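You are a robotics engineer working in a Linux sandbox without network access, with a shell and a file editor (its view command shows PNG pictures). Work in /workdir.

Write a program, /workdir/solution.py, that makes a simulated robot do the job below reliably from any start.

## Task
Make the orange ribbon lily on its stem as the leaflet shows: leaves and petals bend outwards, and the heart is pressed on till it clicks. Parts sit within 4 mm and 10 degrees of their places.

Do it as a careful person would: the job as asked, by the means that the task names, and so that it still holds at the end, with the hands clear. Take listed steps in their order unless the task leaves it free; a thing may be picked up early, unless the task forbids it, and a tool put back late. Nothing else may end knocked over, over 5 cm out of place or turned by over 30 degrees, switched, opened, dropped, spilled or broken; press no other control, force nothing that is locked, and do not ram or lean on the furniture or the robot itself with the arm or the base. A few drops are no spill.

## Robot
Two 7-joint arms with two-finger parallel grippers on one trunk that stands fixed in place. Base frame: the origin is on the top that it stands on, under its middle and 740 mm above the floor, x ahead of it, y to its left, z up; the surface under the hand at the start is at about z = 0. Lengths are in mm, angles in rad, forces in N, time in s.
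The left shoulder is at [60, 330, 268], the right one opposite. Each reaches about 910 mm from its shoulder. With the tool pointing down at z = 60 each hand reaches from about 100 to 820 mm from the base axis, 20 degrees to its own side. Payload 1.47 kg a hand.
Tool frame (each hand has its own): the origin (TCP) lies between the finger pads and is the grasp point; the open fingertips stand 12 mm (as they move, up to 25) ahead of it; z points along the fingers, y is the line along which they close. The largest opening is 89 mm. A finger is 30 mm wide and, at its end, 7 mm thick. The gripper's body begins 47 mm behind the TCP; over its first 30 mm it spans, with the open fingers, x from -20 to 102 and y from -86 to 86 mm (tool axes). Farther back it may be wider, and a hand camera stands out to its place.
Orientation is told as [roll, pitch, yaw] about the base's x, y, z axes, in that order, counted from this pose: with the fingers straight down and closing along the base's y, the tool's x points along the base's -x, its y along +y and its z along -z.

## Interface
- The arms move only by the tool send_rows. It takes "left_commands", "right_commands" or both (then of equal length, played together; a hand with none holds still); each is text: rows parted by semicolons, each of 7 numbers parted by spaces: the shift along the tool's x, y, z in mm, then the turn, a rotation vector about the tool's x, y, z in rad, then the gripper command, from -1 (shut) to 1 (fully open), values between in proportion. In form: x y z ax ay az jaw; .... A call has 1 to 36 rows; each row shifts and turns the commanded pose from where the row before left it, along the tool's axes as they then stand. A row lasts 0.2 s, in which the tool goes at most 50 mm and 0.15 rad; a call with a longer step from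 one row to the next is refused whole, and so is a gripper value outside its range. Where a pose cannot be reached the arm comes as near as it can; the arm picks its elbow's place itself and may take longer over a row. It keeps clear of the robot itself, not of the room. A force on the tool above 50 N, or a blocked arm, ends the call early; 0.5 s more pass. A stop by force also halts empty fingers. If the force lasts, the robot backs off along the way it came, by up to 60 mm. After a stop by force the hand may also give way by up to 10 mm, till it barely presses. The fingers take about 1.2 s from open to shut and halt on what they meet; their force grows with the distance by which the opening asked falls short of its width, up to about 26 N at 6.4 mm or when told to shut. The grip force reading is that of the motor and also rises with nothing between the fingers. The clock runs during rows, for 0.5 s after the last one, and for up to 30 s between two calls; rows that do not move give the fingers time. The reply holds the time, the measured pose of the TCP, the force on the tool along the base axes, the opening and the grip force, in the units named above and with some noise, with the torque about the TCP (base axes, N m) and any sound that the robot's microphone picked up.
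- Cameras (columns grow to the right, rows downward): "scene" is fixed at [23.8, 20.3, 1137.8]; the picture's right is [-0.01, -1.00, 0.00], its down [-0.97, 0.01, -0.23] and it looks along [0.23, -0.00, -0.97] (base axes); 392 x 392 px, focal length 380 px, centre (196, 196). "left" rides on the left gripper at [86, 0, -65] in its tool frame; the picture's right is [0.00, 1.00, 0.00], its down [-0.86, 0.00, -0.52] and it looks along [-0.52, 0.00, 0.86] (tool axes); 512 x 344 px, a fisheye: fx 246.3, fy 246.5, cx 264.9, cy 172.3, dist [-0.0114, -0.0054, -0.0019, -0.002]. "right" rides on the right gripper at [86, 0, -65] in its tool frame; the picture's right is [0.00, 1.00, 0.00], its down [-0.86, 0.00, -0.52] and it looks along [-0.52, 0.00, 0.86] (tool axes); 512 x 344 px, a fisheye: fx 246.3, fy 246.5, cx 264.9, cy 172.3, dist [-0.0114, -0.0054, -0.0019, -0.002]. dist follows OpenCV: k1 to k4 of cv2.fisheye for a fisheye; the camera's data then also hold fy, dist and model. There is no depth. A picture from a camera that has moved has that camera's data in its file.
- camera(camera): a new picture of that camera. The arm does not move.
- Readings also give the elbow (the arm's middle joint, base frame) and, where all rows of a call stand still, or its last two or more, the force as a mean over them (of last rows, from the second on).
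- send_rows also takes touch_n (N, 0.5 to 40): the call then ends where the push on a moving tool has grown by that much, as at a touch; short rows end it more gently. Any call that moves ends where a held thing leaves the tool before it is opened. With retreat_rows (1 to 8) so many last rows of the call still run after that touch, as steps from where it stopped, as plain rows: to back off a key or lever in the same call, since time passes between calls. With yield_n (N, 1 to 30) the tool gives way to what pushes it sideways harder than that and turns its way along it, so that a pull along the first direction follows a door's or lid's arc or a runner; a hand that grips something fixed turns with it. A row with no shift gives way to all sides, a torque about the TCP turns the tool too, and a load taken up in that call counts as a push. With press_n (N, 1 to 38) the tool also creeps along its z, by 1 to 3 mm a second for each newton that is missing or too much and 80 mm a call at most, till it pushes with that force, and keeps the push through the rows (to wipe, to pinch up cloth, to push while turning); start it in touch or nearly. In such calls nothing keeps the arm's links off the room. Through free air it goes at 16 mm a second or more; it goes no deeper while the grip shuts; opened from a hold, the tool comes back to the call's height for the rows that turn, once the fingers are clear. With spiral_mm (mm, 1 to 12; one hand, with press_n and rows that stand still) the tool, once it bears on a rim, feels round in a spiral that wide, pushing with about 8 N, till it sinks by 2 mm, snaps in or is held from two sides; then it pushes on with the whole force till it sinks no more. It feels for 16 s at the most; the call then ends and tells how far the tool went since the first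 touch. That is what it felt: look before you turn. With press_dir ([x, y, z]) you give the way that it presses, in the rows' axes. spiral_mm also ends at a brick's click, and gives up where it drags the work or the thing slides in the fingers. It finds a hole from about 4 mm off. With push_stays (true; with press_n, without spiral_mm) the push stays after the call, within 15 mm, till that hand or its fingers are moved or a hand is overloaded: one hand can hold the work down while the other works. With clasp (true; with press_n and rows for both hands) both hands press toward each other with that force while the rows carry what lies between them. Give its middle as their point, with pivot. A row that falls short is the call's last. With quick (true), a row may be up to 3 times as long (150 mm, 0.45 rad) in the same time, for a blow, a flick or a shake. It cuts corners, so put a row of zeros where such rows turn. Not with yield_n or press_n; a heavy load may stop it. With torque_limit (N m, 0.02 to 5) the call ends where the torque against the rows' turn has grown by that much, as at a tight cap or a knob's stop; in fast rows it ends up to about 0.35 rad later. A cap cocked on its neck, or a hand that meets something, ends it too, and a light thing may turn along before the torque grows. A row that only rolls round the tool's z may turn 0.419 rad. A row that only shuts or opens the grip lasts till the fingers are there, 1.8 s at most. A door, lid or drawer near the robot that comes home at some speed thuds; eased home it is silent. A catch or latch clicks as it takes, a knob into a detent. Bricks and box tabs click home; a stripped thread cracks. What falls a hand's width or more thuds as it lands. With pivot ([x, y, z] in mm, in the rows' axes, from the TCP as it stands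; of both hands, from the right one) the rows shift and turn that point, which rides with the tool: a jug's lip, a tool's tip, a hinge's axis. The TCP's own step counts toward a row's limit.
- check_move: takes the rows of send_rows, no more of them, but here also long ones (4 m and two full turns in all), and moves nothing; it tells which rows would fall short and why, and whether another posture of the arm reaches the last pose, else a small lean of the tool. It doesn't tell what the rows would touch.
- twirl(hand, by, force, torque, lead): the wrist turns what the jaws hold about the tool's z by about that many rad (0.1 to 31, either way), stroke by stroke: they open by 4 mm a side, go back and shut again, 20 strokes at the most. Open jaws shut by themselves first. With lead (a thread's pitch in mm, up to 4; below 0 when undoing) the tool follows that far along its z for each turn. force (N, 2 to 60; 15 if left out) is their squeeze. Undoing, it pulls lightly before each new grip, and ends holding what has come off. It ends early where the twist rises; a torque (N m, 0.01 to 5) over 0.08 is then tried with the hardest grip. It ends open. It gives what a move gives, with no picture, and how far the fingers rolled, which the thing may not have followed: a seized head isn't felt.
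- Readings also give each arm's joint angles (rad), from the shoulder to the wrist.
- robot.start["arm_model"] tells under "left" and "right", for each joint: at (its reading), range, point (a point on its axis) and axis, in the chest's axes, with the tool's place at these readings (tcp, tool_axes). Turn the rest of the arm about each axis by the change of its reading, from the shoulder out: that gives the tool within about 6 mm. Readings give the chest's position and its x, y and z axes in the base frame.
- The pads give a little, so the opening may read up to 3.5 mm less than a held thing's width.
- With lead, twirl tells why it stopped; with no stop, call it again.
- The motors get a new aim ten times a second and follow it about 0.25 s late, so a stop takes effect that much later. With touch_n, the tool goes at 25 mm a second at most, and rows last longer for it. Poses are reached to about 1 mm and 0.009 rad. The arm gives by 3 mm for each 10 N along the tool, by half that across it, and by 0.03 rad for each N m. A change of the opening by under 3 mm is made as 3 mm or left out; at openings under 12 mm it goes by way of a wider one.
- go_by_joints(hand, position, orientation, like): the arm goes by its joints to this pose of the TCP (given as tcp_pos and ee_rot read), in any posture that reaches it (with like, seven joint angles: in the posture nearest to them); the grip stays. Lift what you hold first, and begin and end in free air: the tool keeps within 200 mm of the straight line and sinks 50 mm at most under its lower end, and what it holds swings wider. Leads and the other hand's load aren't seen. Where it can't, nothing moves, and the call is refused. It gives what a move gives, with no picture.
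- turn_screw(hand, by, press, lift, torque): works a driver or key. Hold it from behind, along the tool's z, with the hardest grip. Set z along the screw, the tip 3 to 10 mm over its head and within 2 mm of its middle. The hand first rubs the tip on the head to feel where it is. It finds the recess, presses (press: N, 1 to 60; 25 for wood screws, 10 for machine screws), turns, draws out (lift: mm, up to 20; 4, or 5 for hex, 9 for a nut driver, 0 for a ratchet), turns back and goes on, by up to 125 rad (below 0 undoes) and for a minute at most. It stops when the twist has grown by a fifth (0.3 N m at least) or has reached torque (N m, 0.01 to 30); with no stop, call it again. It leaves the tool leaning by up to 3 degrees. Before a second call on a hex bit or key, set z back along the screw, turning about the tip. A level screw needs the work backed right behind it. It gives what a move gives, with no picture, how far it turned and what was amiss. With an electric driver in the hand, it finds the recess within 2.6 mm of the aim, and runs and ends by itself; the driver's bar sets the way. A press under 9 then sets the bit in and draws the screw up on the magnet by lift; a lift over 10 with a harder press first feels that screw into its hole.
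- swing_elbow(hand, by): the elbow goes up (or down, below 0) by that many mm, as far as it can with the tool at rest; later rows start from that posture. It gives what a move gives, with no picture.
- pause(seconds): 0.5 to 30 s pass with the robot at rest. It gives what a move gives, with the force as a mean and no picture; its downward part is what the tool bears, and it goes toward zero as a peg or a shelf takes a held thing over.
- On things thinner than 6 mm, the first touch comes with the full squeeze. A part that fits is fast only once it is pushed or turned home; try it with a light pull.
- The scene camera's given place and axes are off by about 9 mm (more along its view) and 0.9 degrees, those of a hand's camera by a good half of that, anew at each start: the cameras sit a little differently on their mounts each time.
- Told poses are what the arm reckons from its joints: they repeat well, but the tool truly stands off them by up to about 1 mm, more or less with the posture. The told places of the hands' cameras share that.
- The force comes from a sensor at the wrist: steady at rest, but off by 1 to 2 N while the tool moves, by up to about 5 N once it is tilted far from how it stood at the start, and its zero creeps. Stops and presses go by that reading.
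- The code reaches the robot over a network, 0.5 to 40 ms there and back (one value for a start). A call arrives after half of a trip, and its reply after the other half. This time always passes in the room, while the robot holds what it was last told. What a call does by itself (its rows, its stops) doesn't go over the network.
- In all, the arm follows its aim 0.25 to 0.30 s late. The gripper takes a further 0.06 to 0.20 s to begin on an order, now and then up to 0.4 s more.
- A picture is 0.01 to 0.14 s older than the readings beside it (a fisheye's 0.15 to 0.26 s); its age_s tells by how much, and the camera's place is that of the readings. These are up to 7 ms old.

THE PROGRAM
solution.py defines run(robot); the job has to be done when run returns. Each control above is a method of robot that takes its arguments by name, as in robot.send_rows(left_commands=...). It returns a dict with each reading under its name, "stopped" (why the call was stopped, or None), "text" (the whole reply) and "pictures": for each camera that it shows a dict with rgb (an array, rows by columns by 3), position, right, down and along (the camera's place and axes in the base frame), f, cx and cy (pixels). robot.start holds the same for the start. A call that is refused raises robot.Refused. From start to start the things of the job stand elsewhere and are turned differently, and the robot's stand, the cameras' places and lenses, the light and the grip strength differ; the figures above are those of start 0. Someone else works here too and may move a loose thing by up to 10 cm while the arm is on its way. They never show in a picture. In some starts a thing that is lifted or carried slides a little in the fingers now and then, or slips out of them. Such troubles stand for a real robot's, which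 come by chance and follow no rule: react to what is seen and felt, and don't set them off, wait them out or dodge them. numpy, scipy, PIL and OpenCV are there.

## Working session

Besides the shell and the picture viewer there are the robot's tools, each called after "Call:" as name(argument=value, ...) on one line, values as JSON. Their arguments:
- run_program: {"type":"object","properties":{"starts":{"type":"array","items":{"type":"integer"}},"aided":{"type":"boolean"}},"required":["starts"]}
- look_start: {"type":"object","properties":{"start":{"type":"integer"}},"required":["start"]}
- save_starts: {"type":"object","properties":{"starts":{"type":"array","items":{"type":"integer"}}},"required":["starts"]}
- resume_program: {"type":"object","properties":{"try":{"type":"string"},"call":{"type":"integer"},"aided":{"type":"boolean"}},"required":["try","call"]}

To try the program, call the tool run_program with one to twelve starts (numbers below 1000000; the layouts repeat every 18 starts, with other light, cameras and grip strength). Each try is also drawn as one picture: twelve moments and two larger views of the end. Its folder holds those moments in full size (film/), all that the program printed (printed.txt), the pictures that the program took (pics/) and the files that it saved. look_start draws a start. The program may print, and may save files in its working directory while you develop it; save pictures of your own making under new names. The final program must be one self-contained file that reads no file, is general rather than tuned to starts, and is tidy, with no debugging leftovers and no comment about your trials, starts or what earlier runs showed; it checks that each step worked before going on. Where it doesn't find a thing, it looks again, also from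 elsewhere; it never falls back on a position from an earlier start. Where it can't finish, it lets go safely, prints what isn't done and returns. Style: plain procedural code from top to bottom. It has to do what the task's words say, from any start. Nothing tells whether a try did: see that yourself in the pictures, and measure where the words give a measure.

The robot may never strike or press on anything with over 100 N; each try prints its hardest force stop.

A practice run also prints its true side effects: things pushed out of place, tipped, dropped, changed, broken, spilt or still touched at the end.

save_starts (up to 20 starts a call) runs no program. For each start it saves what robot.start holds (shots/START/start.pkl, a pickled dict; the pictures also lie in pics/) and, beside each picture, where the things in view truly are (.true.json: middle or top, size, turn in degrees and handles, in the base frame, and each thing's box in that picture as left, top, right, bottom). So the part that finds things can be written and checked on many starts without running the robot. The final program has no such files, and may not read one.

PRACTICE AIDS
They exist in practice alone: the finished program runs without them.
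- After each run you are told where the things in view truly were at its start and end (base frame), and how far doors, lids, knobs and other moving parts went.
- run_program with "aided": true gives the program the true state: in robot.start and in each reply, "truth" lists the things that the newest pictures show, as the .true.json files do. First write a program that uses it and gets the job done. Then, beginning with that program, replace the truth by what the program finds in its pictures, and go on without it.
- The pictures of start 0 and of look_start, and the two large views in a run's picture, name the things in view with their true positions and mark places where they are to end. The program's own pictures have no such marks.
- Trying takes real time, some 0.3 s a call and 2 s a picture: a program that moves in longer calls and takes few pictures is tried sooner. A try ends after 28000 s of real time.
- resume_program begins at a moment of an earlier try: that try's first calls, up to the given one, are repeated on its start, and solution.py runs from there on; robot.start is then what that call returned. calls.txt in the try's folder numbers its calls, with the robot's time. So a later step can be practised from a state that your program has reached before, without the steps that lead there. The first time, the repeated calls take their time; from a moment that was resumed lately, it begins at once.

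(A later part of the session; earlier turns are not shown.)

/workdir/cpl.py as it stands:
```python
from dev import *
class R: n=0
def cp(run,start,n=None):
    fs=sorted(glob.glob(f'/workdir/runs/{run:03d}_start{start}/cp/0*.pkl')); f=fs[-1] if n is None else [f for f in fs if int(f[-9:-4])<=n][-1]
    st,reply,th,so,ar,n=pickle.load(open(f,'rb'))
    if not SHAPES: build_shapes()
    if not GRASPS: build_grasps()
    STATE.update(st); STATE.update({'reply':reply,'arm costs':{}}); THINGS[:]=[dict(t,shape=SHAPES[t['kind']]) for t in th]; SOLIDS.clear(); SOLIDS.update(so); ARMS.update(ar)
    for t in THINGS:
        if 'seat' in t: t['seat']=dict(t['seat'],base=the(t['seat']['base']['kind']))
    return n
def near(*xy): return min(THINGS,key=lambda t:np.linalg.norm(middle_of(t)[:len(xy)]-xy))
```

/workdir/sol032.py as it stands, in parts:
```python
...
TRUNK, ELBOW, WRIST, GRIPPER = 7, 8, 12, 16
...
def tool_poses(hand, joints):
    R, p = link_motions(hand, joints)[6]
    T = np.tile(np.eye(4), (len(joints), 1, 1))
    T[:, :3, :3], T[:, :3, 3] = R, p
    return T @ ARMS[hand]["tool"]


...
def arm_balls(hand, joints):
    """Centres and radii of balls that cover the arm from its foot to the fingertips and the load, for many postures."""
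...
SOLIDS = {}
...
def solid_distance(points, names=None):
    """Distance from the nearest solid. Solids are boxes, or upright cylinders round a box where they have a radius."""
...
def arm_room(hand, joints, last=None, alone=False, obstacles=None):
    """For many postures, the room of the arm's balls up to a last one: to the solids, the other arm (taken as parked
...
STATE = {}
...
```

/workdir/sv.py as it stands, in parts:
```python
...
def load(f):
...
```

View /workdir/runs/032_start57/film.png

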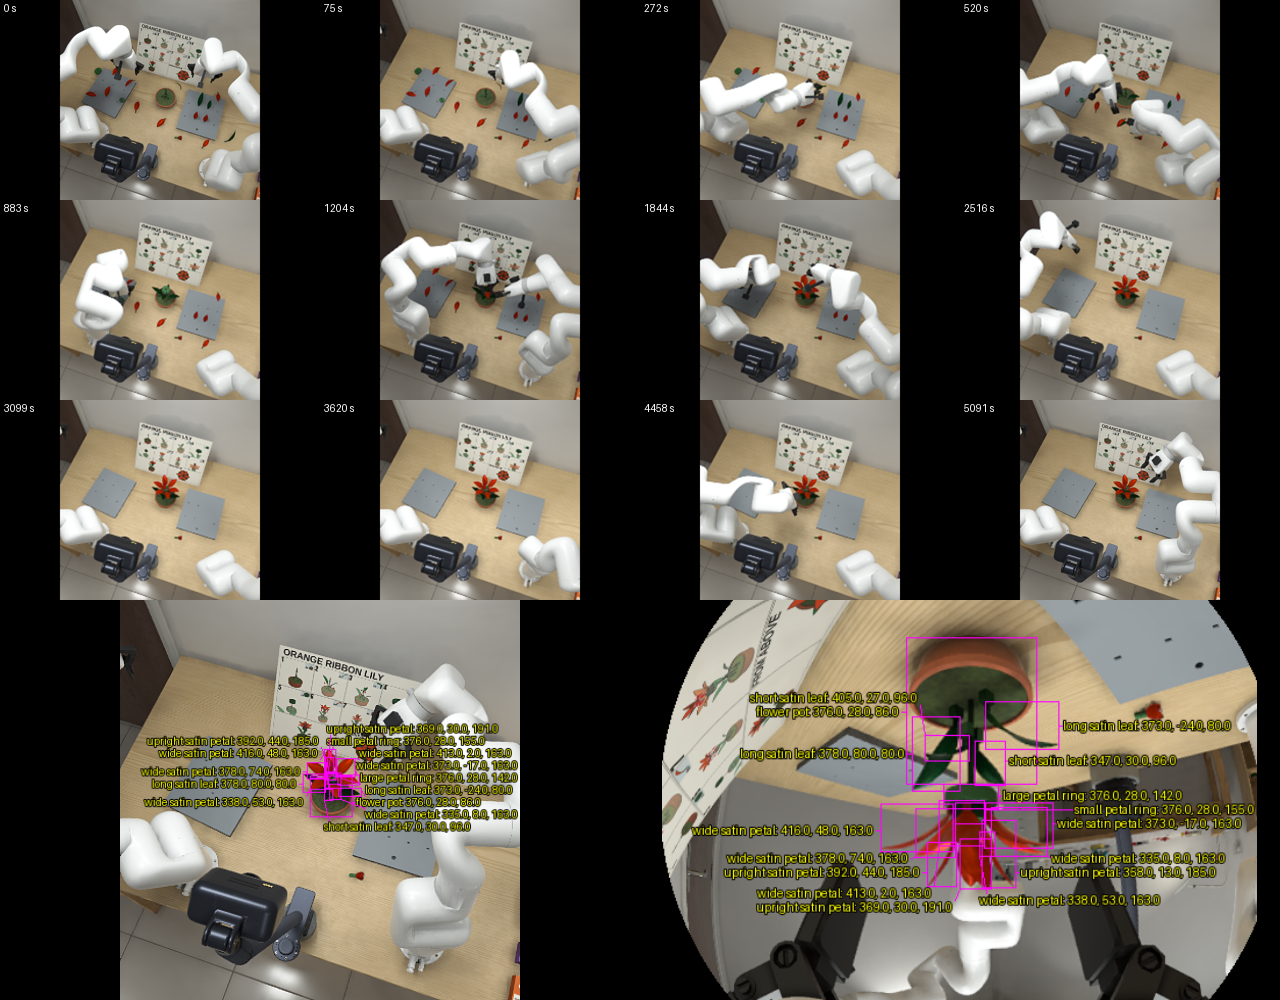

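```bash
cd /workdir && awk '$1>=1368 && $1<=1530' runs/032_start57/log.txt | cut -c1-200 | head -50; sed -n 1385,1402p runs/032_start57/calls.txt | cut -c1-220; echo; awk '$1>=587 && $1<=712' runs/032_start61/log.txt | cut -c1-330
```

```text
 1368  1958    register 3 0.79 [ 0.34  0.12 -0.07] 0.2
 1368  1958    occupant upright petal 0.74 212 True [0.34 0.19 0.29] [-0.65  2.38  3.86]
 1368  1958 PART upright petal [ 325.77 -227.35   37.39] slot 0
 1380  1976    rack 0.7 [ 1.77 -0.26 -0.17]
 1380  1976    refit upright petal 0.84 [1.82 0.38] [ 325.69 -227.71   37.4 ]
 1380  1976    above 0.01
 1380  1977    plan ('right', True, np.float64(5.7), np.float64(21.2), array([-0.27, -0.  , -0.96]))
 1385  1981    still there upright petal 0.85 [76. 84.] [0.22 0.28 0.2 ]
 1390  1984    at grasp [ 0.14  0.39 -0.27] [0.09 0.03 0.24] 28.4 29.0
 1391  1986    gripped [ 0.06 -0.15  0.27] 21.6 21.2 26.1
 1394  1989    holding right 21.6 True 2.9
 1397  1994    STOPPED go_by_joints stopped (right hand): the held thing left the tool; the commanded pose is now the measured one
 1397  1994    SOUND ['heard: thud']
 1398  1995    SLIPPED OUT upright petal [390.56  10.66 268.16]
 1400  1995 PART upright petal [390.56  10.66  50.  ]  2
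 1419  2036    heap 1 18 0.17 [302.5   42.33 134.  ] False
 1419  2036    heap 1 3 0.17 [306.  60.  99.] ('upright petal', np.float64(0.53), 12, array([323.05,  68.47, 155.48]))
 1419  2036       fresh heap 0.0
 1419  2037    heap 1 3 0.17 [450. -48. 123.] ('upright petal', np.float64(0.07), -109, array([427.73, -42.35, 163.77]))
 1419  2037       fresh heap 0.0
 1419  2037    refit upright petal 0.32 [48.51 76.16] [391.62  27.2   87.99]
 1419  2037 STOCK
 1497  2121    register 6 0.72 [-0.37 -0.17  0.75] 0.0
 1497  2123    heap 1 506 1.0 [ 176.76 -122.42   12.1 ] ('heart', np.float64(0.97), 330, array([ 173.79, -112.45,    7.58]))
 1497  2123       fresh heap 0.6
 1497  2125    heap 1 96 0.72 [529.65 -22.86  66.75] ('upright petal', np.float64(0.34), 8, array([545.15, -23.54,  45.32]))
 1497  2125       fresh heap 0.86
 1497  2126    heap 1 10 0.17 [521.89 -34.13  51.97] ('upright petal', np.float64(0.28), -44, array([543.55, -31.98,  44.38]))
 1497  2126       fresh heap 0.9
 1497  2127    heap 1 6 0.11 [348.    32.95 209.08] ('upright petal', np.float64(0.3), -10, array([362.55,  31.64, 188.17]))
 1497  2127       fresh heap 0.01
 1497  2129    heap 1 4 0.12 [364.39  39.   227.89] ('upright petal', np.float64(0.32), -2, array([361.32,  33.32, 208.54]))
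 1497  2129       fresh heap 0.0
 1525  2162    register 6 0.73 [ 0.7   0.09 -0.68] 0.5
 1525  2162    occupant upright petal 0.77 395 True [ 0.21 -0.2   0.62] [-1.75  3.78  1.98]
 1525  2163    occupant wide petal 0.86 463 True [0.37 0.43 0.99] [ 1.82  3.61 -0.46]
 1525  2163    occupant wide petal 0.79 536 True [-0.19  0.42  0.76] [-0.09  3.35  0.22]
 1525  2164    occupant wide petal 0.86 492 True [-0.43 -0.63  0.6 ] [-0.18  3.34  0.32]
 1525  2164    occupant wide petal 0.76 532 True [ 0.12 -0.25  0.54] [ 0.1   3.29 -0.23]
 1525  2165    occupant wide petal 0.85 516 True [0.11 0.65 0.45] [0.69 2.99 0.17]
 1525  2165    occupant wide petal 0.81 431 True [-0.38 -0.03  0.87] [ 0.4   3.46 -0.18]
 1525  2166    occupant upright petal 0.72 369 True [-0.35 -0.71  0.29] [-1.39  4.02  1.98]
 1525  2167    occupant upright petal 0.78 394 True [-0.81  0.68  1.02] [2.21 3.92 2.84]
 1525  2167    occupant long leaf 0.81 582 True [-0.22  0.12  0.28] [-0.09  3.65  0.11]
 1525  2168    occupant short leaf 0.68 415 True [-0.56 -0.07  0.94] [0.53 4.49 0.55]
 1525  2168    occupant long leaf 0.82 577 True [-0.29  0.18  0.27] [-0.01  3.92  0.07]
 1525  2168    occupant short leaf 0.7 415 True [-0.74  0.2   1.  ] [-0.26  4.72 -0.15]
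 1525  2168    occupant upright petal 0.23 343 True [-0.16  0.1  -0.15] [-0.24  3.65 -0.22]
 1525  2171    heap 1 82 0.67 [353.16  32.53 209.87] ('upright petal', np.float64(0.28), -14, array([364.9 ,  33.67, 179.54]))
 1525  2171       fresh heap 0.0
1385 2205.6 s camera
1386 2208.3 s send_rows
1387 2209.4 s send_rows
1388 2210.6 s send_rows
1389 2211.8 s send_rows
1390 2212.9 s send_rows
1391 2215.3 s send_rows
1392 2217.1 s send_rows
1393 2218.5 s send_rows
1394 2219.8 s send_rows
1395 2221.4 s send_rows
1396 2224.4 s go_by_joints
1397 2225.6 s go_by_joints
1398 2227.6 s pause
1399 2228.8 s send_rows
1400 2228.8 s check_move
1401 2241.6 s go_by_joints
1402 2242.7 s send_rows

  587   915    register 2 0.82 [-0.29 -0.29  0.15] 0.1
  587   915    occupant large ring 0.71 358 True [-0.13  0.14  0.04] [ 0.11  0.14 -0.39]
  587   915 PART small ring [245.32 249.49   7.17]  0
  599   941    rack 0.88 [-0.69 -0.4   0.09]
  599   942    refit small ring 0.82 [2.11 3.18] [246.2 247.9   6.3]
  599   942    neighbour wide petal 0.94 486 [1.91 0.9 ]
  599   942    above -0.25
  599   944    plan ('left', True, np.float64(4.3), np.float64(29.0), array([ 0.,  0., -1.]))
  609   957    still there small ring 0.78 [193. 241.] [-0.81  0.24  0.73]
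  614   960    at grasp [-0.16  0.26 -0.09] [ 0.   -0.08  0.  ] 34.9 35.0
  615   961    gripped [ 0.   -0.11  0.23] 28.4 29.0 28.0
  618   965    holding left 28.4 True 2.1
  621   970    REFUSED go_by_joints it found no way there; nothing moved
  622   972    REFUSED go_by_joints it found no way there; nothing moved
  628   978    still there flower 0.86 [ 900. 1040.] [ 0.32 -0.15  1.41]
  634   990    STOPPED go_by_joints stopped (right hand): the force on the tool passed its limit at 50 N (the readings are from after the stop); the commanded pose is now the m
  635   995    no path right [-0.27  0.51  0.17  2.17 -1.57 -0.58 -1.03] [-0.29  0.82  0.48  2.16 -1.82 -1.24 -0.65] (array([43.64, 19.84]), array([213.8 , 182.12]))
  647  1015    register 3 0.76 [ 0.15 -0.35  0.45] 0.2
  647  1015    held 0.65 [-0.15 -0.    0.94] 1.1
  647  1016    measure 3 0.63 0.71 part [ 0.17  0.4  -0.31] 0.4 seat [-0.27 -0.02  0.15] 0.0
  669  1037    feel 0 0 0 18 0.1 -0.1 25.4 0.0 0.0 0.0|-0.2 0.3 10.1 -0.6 0.5 1.4|-0.3 0.5 9.9 -0.9 0.5 2.5
  679  1047    feel 0.7 0 0 5 0.8 0.0 10.6 -2.6 2.8 0.8|0.8 0.2 10.5 -3.4 2.3 2.3|0.6 0.2 10.6 -1.0 0.6 0.4|0.6 0.5 10.2 -0.8 0.8 1.9|0.5 0.3 10.0 -2.0 0.3 4.5
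  695  1063    feel -0.7 0 0 15 -0.6 -0.0 10.4 -0.0 0.1 0.1|-0.5 0.2 10.0 -0.4 0.7 1.8|-0.3 0.1 7.7 0.6 1.0 0.5|-0.3 0.1 7.7 0.4 0.9 0.1|-0.2 0.5 -0.7 -1.7 1.9 1.1|-0.5 0.7 -0.6 1.5 -0.4 0.2|-0.2 0.5 -0.7 -0.8 1.1 0.6|-0.2 0.5 -0.7 -1.3 0.7 2.5
  695  1063    before release [ 0.2   0.48 -0.7 ] [-0.39  1.38  2.52] 28.4
  696  1064    released [0.16 0.29 0.54] 32.8
  699  1066    register 2 0.81 [ 0.06 -0.43  0.12] 0.1
  699  1067    occupant small ring 0.46 237 True [-0.17 -0.54  0.12] [-0.97 -0.25 -0.27]
  712  1081    register 3 0.77 [ 0.66  0.99 -1.39] 0.1
  712  1081    occupant small ring 0.68 465 True [-0.35 -0.19 -0.01] [ 0.57  0.58 -0.42]
  712  1081 PART wide petal [169.45 239.36   2.24]  0
```

```bash
cd /workdir && cat src/k_route.py src/g_motion.py
```

```text
# ---------------------------------------------------------------- ways through the room

LEVERS = np.array([600, 600, 400, 450, 250, 250, 110])


def length_of(postures):
    """About how far the arm sweeps along a row of postures."""
    return np.linalg.norm(np.diff(postures, axis=0) * LEVERS, axis=1).sum()


def gripper_of(hand):
    """A gripper as a thing that stands in the way and in the view."""
    opening = round(float(reading(hand, "opening")))
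    shape = mesh([box(low - 0.7, high + 0.7) for low, high in gripper_boxes(opening)])
    return dict(kind="gripper", shape=dict(shape, points=gripper_points(opening)), T=tool_now(hand))


def in_the_way(hand):
    load = STATE[hand]["load"] or [None]
    return [thing for thing in THINGS if thing is not load[0]] + [gripper_of(other(hand))]


def room_at(hand, tools):
    """For these tool poses, the room round the gripper and its load."""
    things = in_the_way(hand)
    room = np.concatenate([clearance(tools[k:k + 4], round(float(reading(hand, "opening"))), things, -99)
                           for k in range(0, len(tools), 4)])
    if STATE[hand]["load"]:
        part, grip = STATE[hand]["load"]
        for k, T in enumerate(tools):
            points = apply(T @ grip, part["shape"]["points"][::3])
            nearest = cKDTree(points_of(things, points.mean(0))).query(points)[0].min()
            room[k] = min(room[k], nearest, solid_distance(points, [name for name in SOLIDS if name != "flower"]).min())
    return room


def line_posture(hand, start, joints, end):
    """The posture in which a straight move ends, or None if the arm can't make it or would come too near to things."""
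    distance, angle = gap(start, end)
    rotation = turn_vector(start[:3, :3].T @ end[:3, :3])
    way = np.array([pose(start[:3, 3] + share * (end - start)[:3, 3], start[:3, :3] @ turn(share * rotation))
                    for share in np.linspace(0, 1, int(distance / 20 + angle / 8) + 3)])
    track = [joints]
    for T in way[1:]:
        choices = postures(hand, T)
        if not len(choices):
            return None
        track.append(choices[np.linalg.norm(choices - track[-1], axis=1).argmin()])
        if np.abs(track[-1] - track[-2]).max() > 0.5 or track[-1][3] > max(FOLDED - 0.06, joints[3] + 0.02):
            return None
    room, own = arm_room(hand, np.array(track), GRIPPER)
    if room.min() < min(10, room[0] - 2) or own.min() < min(-10, own[0] - 2):
        return None
    room = room_at(hand, way)
    return track[-1] if room.min() > min(15, 0.7 * room[0] - 0.5, 0.7 * room[-1] - 0.5) else None


def lead(hand, T, joints, obstacles):
    """A straight way from a pose near to things or to the shoulder out into free air: its end, and the posture there."""
    def room_in(posture):
        room, own = arm_room(hand, posture[None], obstacles=obstacles)
        return min(room[0], own[0] - 10)

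    outward = unit((T[:3, 3] - ARMS[hand]["point"][1]) * (1, 1, 0))
    best = room_in(joints), T, joints
    for length, way in itertools.product((30, 60, 100), (Z, -T[:3, 2], unit(Z - T[:3, 2]), unit(Z + 2 * outward))):
        if best[0] > 18:
            break
        end = shifted(T, length * way)
        posture = line_posture(hand, T, joints, end)
        if posture is not None and room_in(posture) > best[0] + 3:
            best = room_in(posture), end, posture
    return best[1:]


def find_way(hand, start, end, obstacles, shunned):
    """Postures between which the joints can run straight from one posture to another, or None. Two trees of such
    runs grow from both ends till they meet, at first back along the way the arm came; the shortest of a few is taken."""
    def room_in(joints):
        room, own = arm_room(hand, joints, obstacles=obstacles)
        over_top = -box_distance(tool_poses(hand, joints)[:, :3, 3], (30, -680, -100), (900, 680, 620))
        bends = 200 * joint_slack(hand, joints), 100 * joints[:, 3] - 40, 22 + 200 * (FOLDED - joints[:, 3]), 100 * joints[:, 1] + 120
        return np.min([room, own - 10, over_top, *bends], 0)

    ends = np.array([start, end])
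    cramped = room_in(ends) - 2

    def run_on(a, b):
        way = np.linspace(a, b, int(length_of([a, b]) / 22) + 2)
        needed = np.minimum(22, (cramped + 50 * np.linalg.norm(way[:, None] - ends, axis=2)).min(1))
        free = room_in(way) > needed
        for joints in shunned:
            free &= np.linalg.norm(way - joints, axis=1) > 0.25
        return (b, True) if free.all() else (way[max(free.argmin() - 3, 0)], False)

    def grow(tree, target):
        branch = min(tree, key=lambda branch: length_of([branch[-1], target]))
        reached, arrived = run_on(branch[-1], target)
        tree.append(branch + [reached])
        return arrived

    def shortened(stations):
        for _ in range(4):
            stations = [joints for a, b in zip(stations, stations[1:]) for joints in (a, (a + b) / 2)] + stations[-1:]
            way = [stations[-1]]
            while len(stations) > 1:
                last = len(stations) - 2
                stations = stations[:1 + next(k for k in range(last + 1) if k == last or run_on(way[-1], stations[k])[1])]
                way.append(stations[-1])
            stations = way
        return stations

    if run_on(start, end)[1]:
        return [start, end]
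    ways, trees, trail = [], ([[start]], [[end]]), list(STATE[hand]["trail"])
    for attempt in range(300):
        spread = min(0.25 + len(trees[0]) / 60, 1.0)
        target = start + (end - start) * STATE["chance"].random() + STATE["chance"].normal(0, spread, 7)
        grow(trees[attempt % 2], trail.pop() if trail and attempt > 20 and attempt % 2 == 0 else target)
        if grow(trees[1 - attempt % 2], trees[attempt % 2][-1][-1]):
            ways.append(shortened(trees[0][-1] + trees[1][-1][-2::-1]))
            trees = [[start]], [[end]]
        if len(ways) > 2 or ways and attempt > 100:
            break
    return min(ways, key=length_of, default=None)


def swing_on(hand, start, end, T=None):
    """Run the joints straight to a posture, in legs in which the tool stays near its straight line; return None, or
    else the posture that wasn't reached."""
    tools = tool_poses(hand, np.linspace(start, end, 9))
    track, span = tools[:, :3, 3], np.abs(end - start).max()
    astray = np.linalg.norm(track - np.linspace(track[0], track[-1], 9), axis=1).max()
    if astray < 120 and track[:, 2].min() > min(track[0, 2], track[-1, 2]) - 30:
        if swing(hand, tools[-1] if T is None else T, end):
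            return None if np.abs(joints_now(hand) - end).max() < 0.4 else end
        if gap(aim(hand), tools[0])[0] > 15:
            swing(hand, tools[0], start)
            return end
        if span < 0.4 or np.abs(joints_now(hand) - start).max() > 0.3:
            return end
    middle = (start + end) / 2
    failed = swing_on(hand, start, middle)
    return swing_on(hand, middle, end, T) if failed is None else failed


def travel(hand, T, joints):
    """Go out into free air, over by the joints and in again to a pose, in a given posture."""
    things = [thing for thing in in_the_way(hand)[:-1] if "beads" in thing["shape"]]
    obstacles = cKDTree(np.vstack([(0, 0, -1000), *(apply(thing["T"], thing["shape"]["points"][::3]) for thing in things)]))
    entry, posture = lead(hand, T, joints, obstacles)
    shunned = []
    for _ in range(3):
        start = lead(hand, aim(hand), joints_now(hand), obstacles)[0]
        if gap(start, aim(hand))[0] > 1:
            move(hand, start, step=25)
        way = find_way(hand, joints_now(hand), posture, obstacles, shunned)
        if way is None:
            if DEBUG: note('   no path', hand, joints_now(hand), posture, arm_room(hand, np.array([joints_now(hand), posture]), obstacles=obstacles))
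            return False
        STATE[hand]["trail"] = (STATE[hand]["trail"] + way)[-20:]
        for k in range(1, len(way)):
            failed = swing_on(hand, way[k - 1], way[k], entry if k == len(way) - 1 else None)
            if failed is not None:
                shunned.append(failed)
                break
        # With the upper arm upright, other angles at the shoulder give the arm the same shape.
        planned, reached = arm_balls(hand, np.array([posture, joints_now(hand)]))[0]
        if failed is None or gap(aim(hand), entry)[0] < 5 and np.linalg.norm(reached - planned, axis=1).max() < 60:
            return move(hand, T, step=25)
    return False


def go(hand, T, onward=()):
    """Go to a pose in free air, and tell whether that worked and the onward poses are in reach from there."""
    choices, costs = good_postures(hand, onward[-1] if len(onward) else T)
    distance, angle = gap(aim(hand), T)
    posture = line_posture(hand, aim(hand), joints_now(hand), T) if distance < 200 and angle < 45 else None
    if posture is not None and np.any((np.abs(choices - posture).max(1) < 0.5) & (costs < min(costs, default=0) + 1.5)):
        if reachable(hand, T, *onward) and move(hand, T):
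            return True
    tried, there = [], good_postures(hand, T)[0]
    for joints in choices[np.argsort(costs + 0.25 * np.linalg.norm(choices - joints_now(hand), axis=1))]:
        if len(there) and len(tried) < 3 and all(np.abs(joints - earlier).max() > 0.6 for earlier in tried):
            posture = there[np.linalg.norm(there - joints, axis=1).argmin()]
            if np.abs(posture - joints).max() < 0.9:
                tried.append(joints)
                if travel(hand, T, posture) and (not len(onward) or reachable(hand, *onward)):
                    return True
    for tool in (T, *onward):
        STATE["arm costs"][pose_key(hand, tool)] = arm_cost(hand, tool) + 10
    return False


def park(hand):
    T = resting_pose(hand)
    return gap(aim(hand), T)[0] < 5 or travel(hand, T, STATE[hand]["resting"]) or go(hand, T)


def look_at(hand, points, distance, elevations, earlier=(), handy=None):
    """Take a picture of these points from a free side, unlike the earlier views; None if the hand gets to none."""
    target = points.mean(0)
    sights = np.array([apply(spin(Z, azimuth) @ spin(Y, -elevation), X)
                       for azimuth in range(0, 360, 15) for elevation in elevations])
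    things = in_the_way(hand)
    cover = triangles_of([(thing["shape"], thing["T"]) for thing in things if thing["kind"] not in RACK_SLOTS])
    cost = np.array([np.mean(crossings(target + distance * sight, points + 4 * sight, cover), 1) @ (2, 6) for sight in sights])
    for view in earlier:
        sine = np.linalg.norm(np.cross(sights, unit(view["camera"][:3, 3] - target)), axis=1)
        cost += 8 * np.maximum(0, 0.8 - sine) / len(earlier) ** 0.5
    rolls = np.array([spin(Z, roll) @ inverse(mount(hand)) for roll in range(0, 360, 30)])
    tools = np.concatenate([frame(target + distance * sight, -sight, np.cross(sight, Z)) @ rolls for sight in sights])
    handy = aim(hand) if handy is None else handy
    turning = np.arccos(np.clip((np.einsum("nij,ij->n", tools[:, :3, :3], handy[:3, :3]) - 1) / 2, -1, 1))
    cost = np.repeat(cost, len(rolls)) + 0.7 * turning + 0.5 * lean_cost(tools)
    order = np.argsort(cost)[:400]
    order = order[clearance(tools[order], round(float(reading(hand, "opening"))), things, 20) > 20]
    options = []
    for k in order:
        if len(options) > 3 and cost[k] > sorted(options)[1][0] - 0.5:
            break
        posture_costs = good_postures(hand, tools[k])[1]
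        if len(posture_costs):
            options.append((cost[k] + posture_costs[0], k))
    for _, k in sorted(options)[:6]:
        if go(hand, tools[k]):
            return look(hand)
    return None


# ---------------------------------------------------------------- moving the arms

STATE = {}
FULL_OPENING = 89.0


def other(hand):
    return HANDS[1 - HANDS.index(hand)]


def side(hand):
    return 1 - 2 * HANDS.index(hand)


def reading(hand, name):
    return np.array(STATE["reply"][f"{hand}_{name}"], float)


def joints_now(hand):
    return reading(hand, "joint angles")


def tcp_now(hand):
    return pose(reading(hand, "tcp_pos"), Rotation.from_euler("xyz", reading(hand, "ee_rot")).as_matrix() @ DOWN)


def tool_of(hand, tcp):
    """The frame between the finger pads, which lies a little off the told TCP."""
    return shifted(tcp @ pose(STATE[hand]["offset"]), STATE[hand]["shift"])


def tcp_of(hand, tool):
    return shifted(tool @ pose(-STATE[hand]["offset"]), -STATE[hand]["shift"])


def tool_now(hand):
    return tool_of(hand, tcp_now(hand))


def aim(hand):
    return tool_of(hand, STATE[hand]["aim"])


def mount(hand):
    """The camera in the frame between the finger pads."""
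    return pose(-STATE[hand]["offset"]) @ STATE[hand]["told mount"] @ STATE[hand]["error"]


def rows_through(hand, poses, step, angle=0.14):
    rows, here = [], STATE[hand]["aim"]
    for T in poses:
        T = tcp_of(hand, T)
        way, rotation = T[:3, 3] - here[:3, 3], turn_vector(here[:3, :3].T @ T[:3, :3])
        count = int(max(1, np.ceil(np.linalg.norm(way) / step), np.ceil(np.linalg.norm(rotation) / angle)))
        for k in range(count):
            rows.append(np.r_[way @ here[:3, :3] @ turn(rotation * k / count), rotation] / count)
        here = T
    return rows, here


def commands(hand, rows):
    jaw = 2 * STATE[hand]["opening"] / FULL_OPENING - 1
    return {f"{hand}_commands": "; ".join(" ".join(f"{value:.6f}" for value in (*row, jaw)) for row in rows)}


def reachable(hand, *poses):
    rows, _ = rows_through(hand, poses, 150, 0.5)
    return "every row" in STATE["robot"].check_move(**commands(hand, rows))["text"]


def move(hand, *poses, step=40, still=2, **options):
    """Go through the poses on straight lines and come to rest; tell whether the last one was reached."""
    rows, end = rows_through(hand, poses, step)
    calls = [rows[first:first + 28] for first in range(0, len(rows) or 1, 28)]
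    calls[-1] += [np.zeros(6)] * still
    for call in calls:
        STATE["reply"] = STATE["robot"].send_rows(**commands(hand, call), **options)
        STATE["clicked"] |= "snap" in STATE["reply"]["text"] or "click" in STATE["reply"]["text"]
        if STATE["reply"]["stopped"]:
            break
    distance, angle = gap(tcp_now(hand), end)
    arrived = not STATE["reply"]["stopped"] and distance < 9 and angle < 4
    STATE[hand]["aim"] = end if arrived else tcp_now(hand)
    carry(hand)
    return arrived


def carry(hand):
    """Keep the known pose of a held part with the hand; one that has slipped out is somewhere underneath."""
    if STATE[hand]["load"]:
        part, grip = STATE[hand]["load"]
        part["T"] = tool_now(hand) @ grip
        if "held thing" in (STATE["reply"]["stopped"] or ""):
            STATE["reply"] = STATE["robot"].pause(seconds=1.5)
        if reading(hand, "opening") < 0.5:
            if DEBUG: note('   SLIPPED OUT', part['kind'], middle_of(part))
            STATE[hand]["load"] = None
            height = 50 if solid_distance(middle_of(part) * (1, 1, 0) + Z, ["flower"]) < 0 else 15
            part["T"] = shifted(part["T"], (height - middle_of(part)[2]) * Z)


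def set_opening(hand, opening):
    STATE[hand]["opening"] = float(np.clip(opening, 0, FULL_OPENING))
    move(hand, still=4)


def swing(hand, T, joints):
    """Go to a pose by the joints, in a given posture."""
    tcp = tcp_of(hand, T)
    if DEBUG: before = joints_now(hand)
    try:
        STATE["reply"] = STATE["robot"].go_by_joints(
            hand=hand, position=tcp[:3, 3].tolist(), like=joints.tolist(),
            orientation=Rotation.from_matrix(tcp[:3, :3] @ DOWN).as_euler("xyz").tolist())
    except STATE["robot"].Refused:
        if DEBUG: SWINGS.append((hand, joints_now(hand), joints, None, joints_now(other(hand))))
        return False
    if DEBUG: SWINGS.append((hand, before, joints, joints_now(hand), joints_now(other(hand))))
    arrived = gap(tcp_now(hand), tcp)[0] < 5
    STATE[hand]["aim"] = tcp if arrived else tcp_now(hand)
    carry(hand)
    return arrived


def begin(robot):
    STATE.update(robot=robot, reply=robot.start, chance=np.random.default_rng(0), stale=False, clicked=False, checked=False)
    STATE.update({"arm costs": {}, "held fast": 0})
    read_arms(robot.start)
    set_up_room(robot.start)
    for hand in HANDS:
        STATE[hand] = dict(aim=tcp_now(hand), opening=FULL_OPENING, offset=np.zeros(3), shift=np.zeros(3), error=pose(),
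                           load=None, sure=False, rest=np.zeros(3), trail=[])
        STATE[hand]["told mount"] = inverse(tcp_now(hand)) @ told_camera(robot.start["pictures"][hand])
        STATE[hand]["resting"] = resting_posture(hand)
```

```bash
cd /workdir && sed -n 626,640p runs/032_start61/calls.txt | cut -c1-200; ls runs/032_start61 runs/032_start61/film; ls runs/032_start61/pics | awk -F_ '$1>=615 && $1<=650' | head -20; cat > q12.py <<'E'
from cpl import *
S=pickle.load(open('runs/032_start61/swings.pkl','rb'))
cp(32,61,587)
for k,s in enumerate(S):
    if s[3] is not None and s[0]=='right' and np.abs(s[3]-np.array([-0.27,0.51,0.17,2.17,-1.57,-0.58,-1.03])).max()<0.05:
        for j in range(k-3,k+3):
            t=S[j]; print(j,t[0],'from',t[1],'to',t[2],'got',t[3]); print('    ',[None if q is None else tool_poses(t[0],q[None])[0][:3,3] for q in t[1:4]])
        h='right'; way=np.linspace(s[1],s[2],11)
        STATE['reply']['left_joint angles']=list(s[4])
        print(tool_poses(h,way)[:,:3,3]); print(arm_room(h,way)); T=tool_poses(h,s[3][None])[0]; print(T, tool_poses('left',s[4][None])[0]); print(arm_room(h,s[3][None]))
        c,r=arm_balls(h,s[3][None]); c2,r2=arm_balls('left',s[4][None])
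        d=np.linalg.norm(c[0][:,None]-c2[0][None],axis=2)-r[:,None]-r2; print(d.min(),np.unravel_index(d.argmin(),d.shape))
        for n in SOLIDS: print(n,(solid_distance(c[0,TRUNK:],[n])-r[TRUNK:]).min().round(1),end='; ')
E
OMP_NUM_THREADS=1 python q12.py
```

```text
626 1030.2 s send_rows
627 1030.3 s check_move
628 1030.3 s camera
629 1033.8 s send_rows
630 1035.1 s send_rows
631 1038.4 s go_by_joints
632 1040.9 s go_by_joints
633 1042.4 s go_by_joints
634 1043.7 s go_by_joints
635 1044.8 s go_by_joints
636 1051.6 s go_by_joints
637 1053.7 s go_by_joints
638 1055.2 s go_by_joints
639 1056.8 s go_by_joints
640 1058.1 s send_rows
runs/032_start61:
calls.txt
cp
film
film.png
log.txt
pics
printed.txt
shots
solution.py
swings.pkl

runs/032_start61/film:
00_0s.png
01_75s.png
02_164s.png
03_331s.png
04_515s.png
05_887s.png
06_1098s.png
07_1508s.png
08_1860s.png
09_2537s.png
10_2963s.png
11_3423s.png
640_right.json
640_right.png
641_left.json
641_left.png
647_left.json
647_left.png
650_left.json
650_left.png
181 left from [-0.12 -0.32  0.59  2.41 -1.07  0.13  0.39] to [ 0.46 -0.33  0.15  2.25  0.05  1.22 -1.27] got [ 0.47 -0.33  0.14  2.25  0.05  1.22 -1.27]
     [array([516.91,  59.73, 316.21]), array([365.65, 106.17, 270.43]), array([366.94, 107.02, 268.85])]
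182 right from [ 0.76 -0.69 -1.    1.82 -0.57  1.71 -2.65] to [ 0.25 -0.25 -0.57  2.   -0.95  0.9  -2.03] got [ 0.22 -0.24 -0.56  2.   -0.94  0.9  -2.04]
     [array([ 358.81, -601.88,  378.34]), array([ 522.71, -624.3 ,  419.04]), array([ 521.78, -628.18,  419.21])]
183 right from [ 0.22 -0.24 -0.56  2.   -0.94  0.9  -2.04] to [-0.26  0.19 -0.14  2.18 -1.33  0.09 -1.4 ] got [-0.25  0.19 -0.15  2.18 -1.35  0.09 -1.37]
     [array([ 521.78, -628.18,  419.21]), array([ 618.87, -509.98,  179.21]), array([ 618.39, -512.81,  178.76])]
184 right from [-0.25  0.19 -0.15  2.18 -1.35  0.09 -1.37] to [-0.28  0.5   0.17  2.17 -1.57 -0.57 -1.03] got [-0.26  0.51  0.16  2.16 -1.58 -0.58 -1.02]
     [array([ 618.39, -512.81,  178.76]), array([ 568.72, -180.07,   99.35]), array([ 569.45, -180.72,   98.09])]
185 right from [-0.26  0.51  0.16  2.16 -1.58 -0.58 -1.02] to [-0.29  0.82  0.48  2.16 -1.82 -1.24 -0.65] got [-0.39  0.69  0.38  2.14 -1.81 -0.59 -0.81]
     [array([ 569.45, -180.72,   98.09]), array([376.77, -23.44, 199.77]), array([ 499.48, -113.9 ,   58.12])]
186 right from [-0.39  0.69  0.38  2.14 -1.81 -0.59 -0.81] to [-0.28  0.5   0.17  2.17 -1.57 -0.57 -1.03] got [-0.27  0.51  0.17  2.17 -1.57 -0.58 -1.03]
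     [array([ 499.48, -113.9 ,   58.12]), array([ 568.72, -180.07,   99.35]), array([ 569.25, -180.71,   97.63])]
[[ 618.39 -512.81  178.76]
 [ 625.9  -479.17  164.81]
 [ 630.4  -444.81  151.59]
 [ 631.9  -410.02  139.36]
 [ 630.47 -375.11  128.38]
 [ 626.21 -340.38  118.86]
 [ 619.26 -306.15  111.02]
 [ 609.81 -272.7   105.03]
 [ 598.07 -240.36  101.02]
 [ 584.28 -209.39   99.11]
 [ 568.72 -180.07   99.35]]
(array([60.82, 55.26, 52.72, 53.13, 56.39, 62.33, 68.39, 60.33, 54.4 , 50.76, 43.47]), array([233.23, 233.34, 233.45, 233.56, 233.67, 233.78, 232.87, 227.89, 222.99, 218.2 , 213.54]))
[[  -0.83    0.33    0.45  569.45]
 [   0.55    0.63    0.55 -180.72]
 [  -0.1     0.71   -0.7    98.09]
 [   0.      0.      0.      1.  ]] [[ -0.28  -0.96  -0.   367.55]
 [ -0.96   0.28   0.   107.23]
 [  0.     0.01  -1.   208.67]
 [  0.     0.     0.     1.  ]]
(array([43.69]), array([213.77]))
201.20080708102023 (np.int64(18), np.int64(18))
table 48.3; stand 398.9; pole 316.8; camera 655.2; left flange 558.8; left foot 561.4; right flange 339.0; right foot 285.7; leaflet 43.7; wall 124.1; flower 201.1; mixed rack 58.4; wide rack 439.9; clutter 138 151.3; clutter 74 286.0; clutter 40 196.1; clutter 4 355.3; clutter 1 330.6; 183 right from [ 0.22 -0.24 -0.56  2.   -0.94  0.9  -2.04] to [-0.26  0.19 -0.14  2.18 -1.33  0.09 -1.4 ] got [-0.25  0.19 -0.15  2.18 -1.35  0.09 -1.37]
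     [array([ 521.78, -628.18,  419.21]), array([ 618.87, -509.98,  179.21]), array([ 618.39, -512.81,  178.76])]
184 right from [-0.25  0.19 -0.15  2.18 -1.35  0.09 -1.37] to [-0.28  0.5   0.17  2.17 -1.57 -0.57 -1.03] got [-0.26  0.51  0.16  2.16 -1.58 -0.58 -1.02]
     [array([ 618.39, -512.81,  178.76]), array([ 568.72, -180.07,   99.35]), array([ 569.45, -180.72,   98.09])]
185 right from [-0.26  0.51  0.16  2.16 -1.58 -0.58 -1.02] to [-0.29  0.82  0.48  2.16 -1.82 -1.24 -0.65] got [-0.39  0.69  0.38  2.14 -1.81 -0.59 -0.81]
     [array([ 569.45, -180.72,   98.09]), array([376.77, -23.44, 199.77]), array([ 499.48, -113.9 ,   58.12])]
186 right from [-0.39  0.69  0.38  2.14 -1.81 -0.59 -0.81] to [-0.28  0.5   0.17  2.17 -1.57 -0.57 -1.03] got [-0.27  0.51  0.17  2.17 -1.57 -0.58 -1.03]
     [array([ 499.48, -113.9 ,   58.12]), array([ 568.72, -180.07,   99.35]), array([ 569.25, -180.71,   97.63])]
187 right from [-0.27  0.51  0.17  2.17 -1.57 -0.58 -1.03] to [ 0.15  0.38 -0.31  2.25 -0.38  0.18  0.15] got [ 0.15  0.38 -0.31  2.25 -0.39  0.18  0.16]
     [array([ 569.25, -180.71,   97.63]), array([ 596.39, -421.11,   56.21]), array([ 595.24, -420.44,   55.64])]
188 right from [ 0.15  0.38 -0.31  2.25 -0.39  0.18  0.16] to [ 0.57  0.26 -0.79  2.34  0.81  0.94  1.33] got [ 0.55  0.25 -0.77  2.34  0.81  0.94  1.33]
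     [array([ 595.24, -420.44,   55.64]), array([ 468.07, -336.46,   66.29]), array([ 468.54, -335.27,   66.3 ])]
[[ 499.48 -113.9    58.12]
 [ 506.38 -120.04   60.27]
 [ 513.33 -126.3    62.85]
 [ 520.31 -132.67   65.86]
 [ 527.31 -139.15   69.32]
 [ 534.32 -145.73   73.22]
 [ 541.31 -152.42   77.56]
 [ 548.26 -159.2    82.34]
 [ 555.16 -166.07   87.57]
 [ 561.98 -173.03   93.24]
 [ 568.72 -180.07   99.35]]
(array([-4.03, -1.88,  3.44, 10.58, 17.95, 22.94, 27.2 , 30.66, 33.96, 38.31, 43.47]), array([207.25, 207.86, 208.48, 209.11, 209.73, 210.36, 211.  , 211.63, 212.27, 212.9 , 213.54]))
[[  -0.83    0.33    0.45  569.25]
 [   0.55    0.63    0.55 -180.71]
 [  -0.1     0.71   -0.7    97.63]
 [   0.      0.      0.      1.  ]] [[ -0.28  -0.96  -0.01 367.73]
 [ -0.96   0.28   0.   107.07]
 [  0.     0.01  -1.   208.33]
 [  0.     0.     0.     1.  ]]
(array([43.64]), array([213.8]))
200.92675292813362 (np.int64(18), np.int64(18))
table 47.8; stand 398.6; pole 317.5; camera 655.6; left flange 558.4; left foot 561.1; right flange 337.8; right foot 285.7; leaflet 43.6; wall 124.3; flower 200.9; mixed rack 58.0; wide rack 439.7; clutter 138 150.5; clutter 74 284.9; clutter 40 196.4; clutter 4 354.5; clutter 1 330.8; 
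```

```bash
cd /workdir && cat > q13.py <<'E'
from cpl import *
cp(32,61,587)
S=[]
for f in sorted(glob.glob('runs/03[02]_*/swings.pkl')+glob.glob('runs/027_*/swings.pkl')): S+=[(f[5:16],)+tuple(s) for s in pickle.load(open(f,'rb'))]
ok=[s for s in S if s[4] is not None]; print(len(S),len(ok))
odd=[s for s in ok if np.abs(s[4]-s[3]).max()>0.3]
print(len(odd))
for s in odd[:40]:
    T=tool_poses(s[1],np.array([s[2],s[3],s[4]]))[:,:3,3]
    print(s[0],s[1][0],s[2],s[3],s[4],'miss',round(np.linalg.norm(T[1]-T[2])))
Q=np.array([s[3] for s in S]); ref=np.array([s[4] is None for s in S]); od=np.array([s[4] is not None and np.abs(s[4]-s[3]).max()>0.3 for s in S])
for a,b in zip([-2,-1.4,-1.1,-0.8,-0.4,0,0.4,1,1.5],[-1.4,-1.1,-0.8,-0.4,0,0.4,1,1.5,3]):
    m=(Q[:,5]>=a)&(Q[:,5]<b); print(a,b,m.sum(),ref[m].mean().round(2),od[m].sum())
E
OMP_NUM_THREADS=1 python q13.py; grep -h "force on the tool" runs/02[3-9]*/log.txt runs/03*/log.txt | cut -c1-100
```

```text
11326 10903
87
027_start33 r [ 1.35 -0.09 -0.41  2.67  0.55  1.05 -0.18] [ 1.79 -0.02 -0.82  2.61  0.62  1.04 -1.13] [ 1.37 -0.02 -0.39  2.62  0.64  1.04 -1.14] miss 2
027_start33 l [-0.46  0.48  1.22  2.58 -1.28 -0.46 -1.44] [-1.12  1.46  1.72  2.45 -0.41 -0.48 -2.86] [-1.02  0.8   1.31  2.28 -0.99 -0.91 -1.87] miss 1
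027_start33 l [-0.03 -0.01  0.12  2.57  0.78  0.46  2.7 ] [-0.49  0.    0.62  2.43  0.16  0.66 -0.07] [ 0.01  0.01  0.13  2.43  0.16  0.66 -0.08] miss 3
027_start33 r [-1.86  1.1   2.42  2.36 -0.48  1.21 -1.61] [-1.35  1.51  2.71  2.9  -0.39  0.7  -0.57] [-1.66  1.4   2.94  2.92  0.19  0.66 -0.99] miss 1
027_start33 l [-0.71 -0.85  0.76  2.53 -2.46 -0.98 -0.77] [-0.   -0.53  0.22  2.74 -0.64 -0.67 -0.01] [-0.44 -0.59  0.52  2.69 -0.83 -0.83  0.28] miss 2
027_start34 l [ 0.84 -0.01  0.88  2.92  1.96 -1.17  1.84] [ 1.32 -0.04  0.54  2.93  1.96 -1.16  1.94] [ 0.84 -0.01  0.88  2.92  1.96 -1.17  1.84] miss 34
027_start34 l [ 0.56 -0.27  0.42  2.22 -0.68  1.33 -0.57] [-0.8   0.03  0.47  2.44 -0.06  0.69  1.82] [-0.48  0.03  0.16  2.44 -0.05  0.68  1.82] miss 3
027_start34 r [-0.98  1.35  2.09  2.   -0.87  1.73  2.15] [-1.26  1.74  2.59  2.7  -0.97  1.91  2.5 ] [-1.58  1.56  2.57  2.73 -0.84  1.64  2.31] miss 1
027_start34 r [-0.93  1.4   2.61  2.9  -1.32  1.61  2.5 ] [-1.26  1.74  2.59  2.7  -0.97  1.91  2.5 ] [-1.61  1.54  2.57  2.74 -0.83  1.62  2.29] miss 2
027_start34 l [ 0.81 -0.84 -0.86  2.8  -0.65  1.14 -2.63] [ 0.97 -0.44 -0.13  2.27 -0.1   1.25  1.03] [ 0.92 -0.65 -0.54  2.51 -0.28  1.18 -0.69] miss 175
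027_start34 l [ 0.28 -0.04 -0.19  2.51  0.43  0.9  -0.37] [-0.41  0.02  0.11  2.68 -1.06 -0.11 -0.84] [-0.09  0.03 -0.2   2.68 -1.03 -0.12 -0.87] miss 2
027_start34 l [ 0.77 -0.82 -0.01  2.78  2.37  0.43  2.56] [ 0.84 -0.69  0.04  2.64  1.64  0.68  1.64] [ 0.81 -0.74  0.06  2.66  1.74  0.51  2.23] miss 50
027_start34 r [-0.44 -0.17 -0.02  2.78 -0.01  0.53  0.66] [-0.09 -0.12 -0.04  2.72 -1.17 -0.2  -0.51] [-0.35 -0.07  0.06  2.6  -0.33  0.6   0.28] miss 214
027_start34 r [ 0.24 -0.08  0.02  2.41  0.17  1.48  0.2 ] [-0.06 -0.04  0.46  2.01  0.44  1.39  0.82] [ 0.3  -0.04  0.11  2.01  0.43  1.38  0.83] miss 2
027_start35 l [ 1.31 -0.1  -0.37  2.58  0.47  1.08 -0.75] [ 1.67 -0.05 -0.65  2.61  0.49  1.11 -1.2 ] [ 1.35 -0.03 -0.33  2.62  0.5   1.11 -1.22] miss 3
027_start35 l [ 1.55 -0.08  0.4   2.9   1.92 -0.49  0.38] [ 2.1   0.    0.09  2.79  2.28 -0.71  0.84] [ 1.65  0.01  0.55  2.8   2.26 -0.71  0.86] miss 3
027_start36 r [ 0.27  0.01 -0.25  2.57 -0.57  0.41 -0.4 ] [-0.01 -0.03  0.27  2.63 -0.83  0.29 -0.65] [ 0.38 -0.03 -0.12  2.63 -0.85  0.29 -0.65] miss 0
027_start36 r [ 0.22  0.05 -0.27  2.64 -0.84  0.18  0.75] [ 0.1   0.03  0.19  2.5  -0.45  0.49  2.57] [ 0.42  0.03 -0.13  2.5  -0.43  0.48  2.57] miss 1
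027_start36 l [-0.18  0.56  1.54  1.76 -0.59  1.26  0.28] [-0.3   1.11  2.09  1.44 -0.83  1.21  0.77] [-0.53  0.67  1.78  1.49 -0.14  1.    0.41] miss 3
027_start36 l [ 0.59 -0.13 -0.43  2.57 -0.08  0.69 -2.15] [ 0.43 -0.03  0.38  2.34  0.91  0.26 -1.75] [ 0.9  -0.02 -0.08  2.34  0.9   0.25 -1.75] miss 2
027_start36 r [ 0.57  0.17 -0.02  2.29  0.51  0.88 -0.24] [ 0.84 -0.02 -0.26  2.6   0.34  0.44 -1.95] [ 0.52 -0.02  0.06  2.6   0.36  0.44 -1.96] miss 1
027_start36 r [ 0.52 -0.02  0.06  2.6   0.36  0.44 -1.96] [ 0.91 -0.04 -0.26  2.65  0.35  0.37 -2.32] [ 0.56 -0.04  0.09  2.64  0.38  0.37 -2.35] miss 2
027_start38 l [ 0.22  0.01 -0.18  2.18  0.67  1.38  0.55] [-1.    0.01  0.97  2.45  0.02  0.68 -0.58] [ 0.17  0.01 -0.2   2.45  0.03  0.67 -0.59] miss 2
027_start38 r [ 1.65 -0.33 -0.52  2.75  1.4  -0.73  1.92] [ 1.7   0.07 -0.35  2.73  0.58 -1.14  2.44] [ 0.02  0.51  1.46  2.66  0.64 -1.4   1.95] miss 3
027_start39 r [ 0.64 -0.12 -0.14  2.08 -0.02  1.17 -2.63] [-0.39  0.03  0.51  1.67 -0.2   1.16 -2.73] [ 0.02  0.02  0.1   1.67 -0.19  1.16 -2.74] miss 1
027_start39 l [ 0.52 -0.06 -0.43  2.59 -1.7   0.07 -1.17] [ 1.21  0.01 -0.87  2.44  0.17  1.23  0.16] [ 0.59  0.01 -0.25  2.45  0.17  1.22  0.17] miss 3
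030_start40 r [ 0.37  0.29  0.71  2.66 -0.66 -0.45 -0.68] [-0.    0.8   0.97  2.76 -0.92 -0.95  0.41] [ 1.09 -0.13  0.07  2.76  2.23  1.09 -1.84] miss 3
030_start40 r [ 0.32  0.15  0.42  2.74  0.27 -0.54 -0.12] [-0.06  0.7   0.66  2.7  -0.79 -1.31  0.58] [ 2.39 -1.66 -1.78  2.85 -0.12 -0.75 -0.7 ] miss 4
030_start40 l [-0.15 -0.07  1.04  2.42  0.52  0.75  1.99] [ 1.32 -0.01 -0.35  2.4  -0.2   0.67 -2.02] [ 0.43  0.    0.53  2.39 -0.21  0.67 -2.02] miss 2
030_start40 l [ 0.43  0.    0.53  2.39 -0.21  0.67 -2.02] [-0.49 -0.06  1.45  2.4  -0.11  0.66 -2.09] [ 0.43  0.    0.53  2.4  -0.21  0.66 -2.02] miss 3
030_start40 l [ 0.43  0.    0.53  2.4  -0.21  0.66 -2.02] [ 1.32 -0.01 -0.35  2.4  -0.2   0.67 -2.02] [ 0.43  0.    0.53  2.4  -0.21  0.66 -2.02] miss 3
030_start42 l [ 0.15  0.22 -0.02  2.59 -1.1  -0.69 -1.66] [-0.06  0.63  0.42  2.65 -1.18 -1.32 -1.13] [-1.09  1.57  1.32  2.9  -0.22 -0.3  -2.53] miss 2
030_start42 r [-2.34  0.72  2.13  1.81 -0.6   1.73 -2.62] [-1.74  1.29  2.38  1.97  0.17  1.43 -1.92] [-2.21  0.84  2.32  1.93  0.64  1.65 -2.35] miss 3
030_start42 l [ 0.42  0.02 -0.38  2.48 -0.93  0.02 -2.33] [ 0.92 -0.01 -0.76  2.54 -1.46 -0.35 -2.53] [ 0.47 -0.   -0.3   2.56 -1.42 -0.34 -2.57] miss 4
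030_start42 r [ 0.21 -0.14  0.21  2.12  0.15  1.33  0.54] [-0.25 -0.01  0.46  1.97 -0.01  1.47 -0.02] [ 0.12 -0.01  0.09  1.98 -0.01  1.46 -0.02] miss 2
030_start42 r [-0.25  0.02  0.41  2.38  0.53  0.64  2.31] [ 0.25 -0.03  0.18  1.8   0.03  1.1  -0.05] [-0.07 -0.04  0.5   1.8   0.04  1.09 -0.06] miss 3
030_start43 l [-0.44 -0.02 -0.11  2.48  0.38  0.6   1.75] [-1.04 -0.05  0.82  2.51 -0.61  0.64 -2.51] [-0.7  -0.03  0.47  2.5  -0.64  0.65 -2.48] miss 2
030_start43 l [ 0.37 -0.44 -0.26  2.29  0.91  0.55 -0.66] [ 1.1  -0.91 -0.21  2.52  1.12 -0.49 -1.82] [ 0.39 -0.81 -0.27  2.57 -0.94 -0.39  0.21] miss 2
030_start43 l [ 0.39 -0.44 -0.28  2.29  0.92  0.55 -0.67] [ 1.1  -0.91 -0.21  2.52  1.12 -0.49 -1.82] [ 0.39 -0.81 -0.27  2.57 -0.92 -0.39  0.19] miss 2
030_start43 l [ 0.76 -0.68 -1.01  1.81 -0.56  1.71 -2.65] [ 1.1  -0.75 -0.85  2.17  0.95  0.26 -1.92] [ 0.63 -0.49 -0.62  2.12  1.4   0.58 -2.15] miss 2
-2 -1.4 38 0.05 1
-1.4 -1.1 300 0.11 9
-1.1 -0.8 594 0.05 3
-0.8 -0.4 850 0.1 9
-0.4 0 672 0.11 3
0 0.4 1033 0.09 6
0.4 1 2473 0.03 27
1 1.5 3170 0.0 19
1.5 3 2196 0.01 10
  271   802    STOPPED send_rows stopped in row 4 (right hand): the force on the tool changed by as 
  390  1006    STOPPED send_rows stopped in row 5 (right hand): the force on the tool changed by as 
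  407  1034    STOPPED send_rows stopped in row 5 (right hand): the force on the tool changed by as 
  425  1071    STOPPED send_rows stopped in row 5 (right hand): the force on the tool changed by as 
  443  1120    STOPPED send_rows stopped in row 6 (right hand): the force on the tool changed by as 
  460  1155    STOPPED send_rows stopped in row 5 (right hand): the force on the tool changed by as 
  479  1199    STOPPED send_rows stopped in row 5 (right hand): the force on the tool changed by as 
  496  1235    STOPPED send_rows stopped in row 5 (right hand): the force on the tool changed by as 
  530  1319    STOPPED send_rows stopped in row 5 (right hand): the force on the tool changed by as 
  547  1354    STOPPED send_rows stopped in row 5 (right hand): the force on the tool changed by as 
  581  1432    STOPPED send_rows stopped in row 6 (right hand): the force on the tool changed by as 
 1755  3398    STOPPED go_by_joints stopped (left hand): the force on the tool passed its limit at 5
 1040  2157    STOPPED send_rows stopped in row 6 (left hand): the force on the tool changed by as m
 2172  4446    STOPPED go_by_joints stopped (left hand): the force on the tool passed its limit at 5
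 1660  4176    STOPPED send_rows stopped in row 4 (left hand): the force on the tool passed its limi
 1968  5008    STOPPED send_rows stopped in row 2 (left hand): the force on the tool changed by as m
 2043  5207    STOPPED go_by_joints stopped (left hand): the force on the tool passed its limit at 5
 2058  5296    STOPPED go_by_joints stopped (left hand): the force on the tool passed its limit at 5
 1799  3788    STOPPED send_rows stopped in row 5 (left hand): the force on the tool changed by as m
 1744  2900    STOPPED send_rows stopped in row 6 (left hand): the force on the tool passed its limi
  634   990    STOPPED go_by_joints stopped (right hand): the force on the tool passed its limit at 
```

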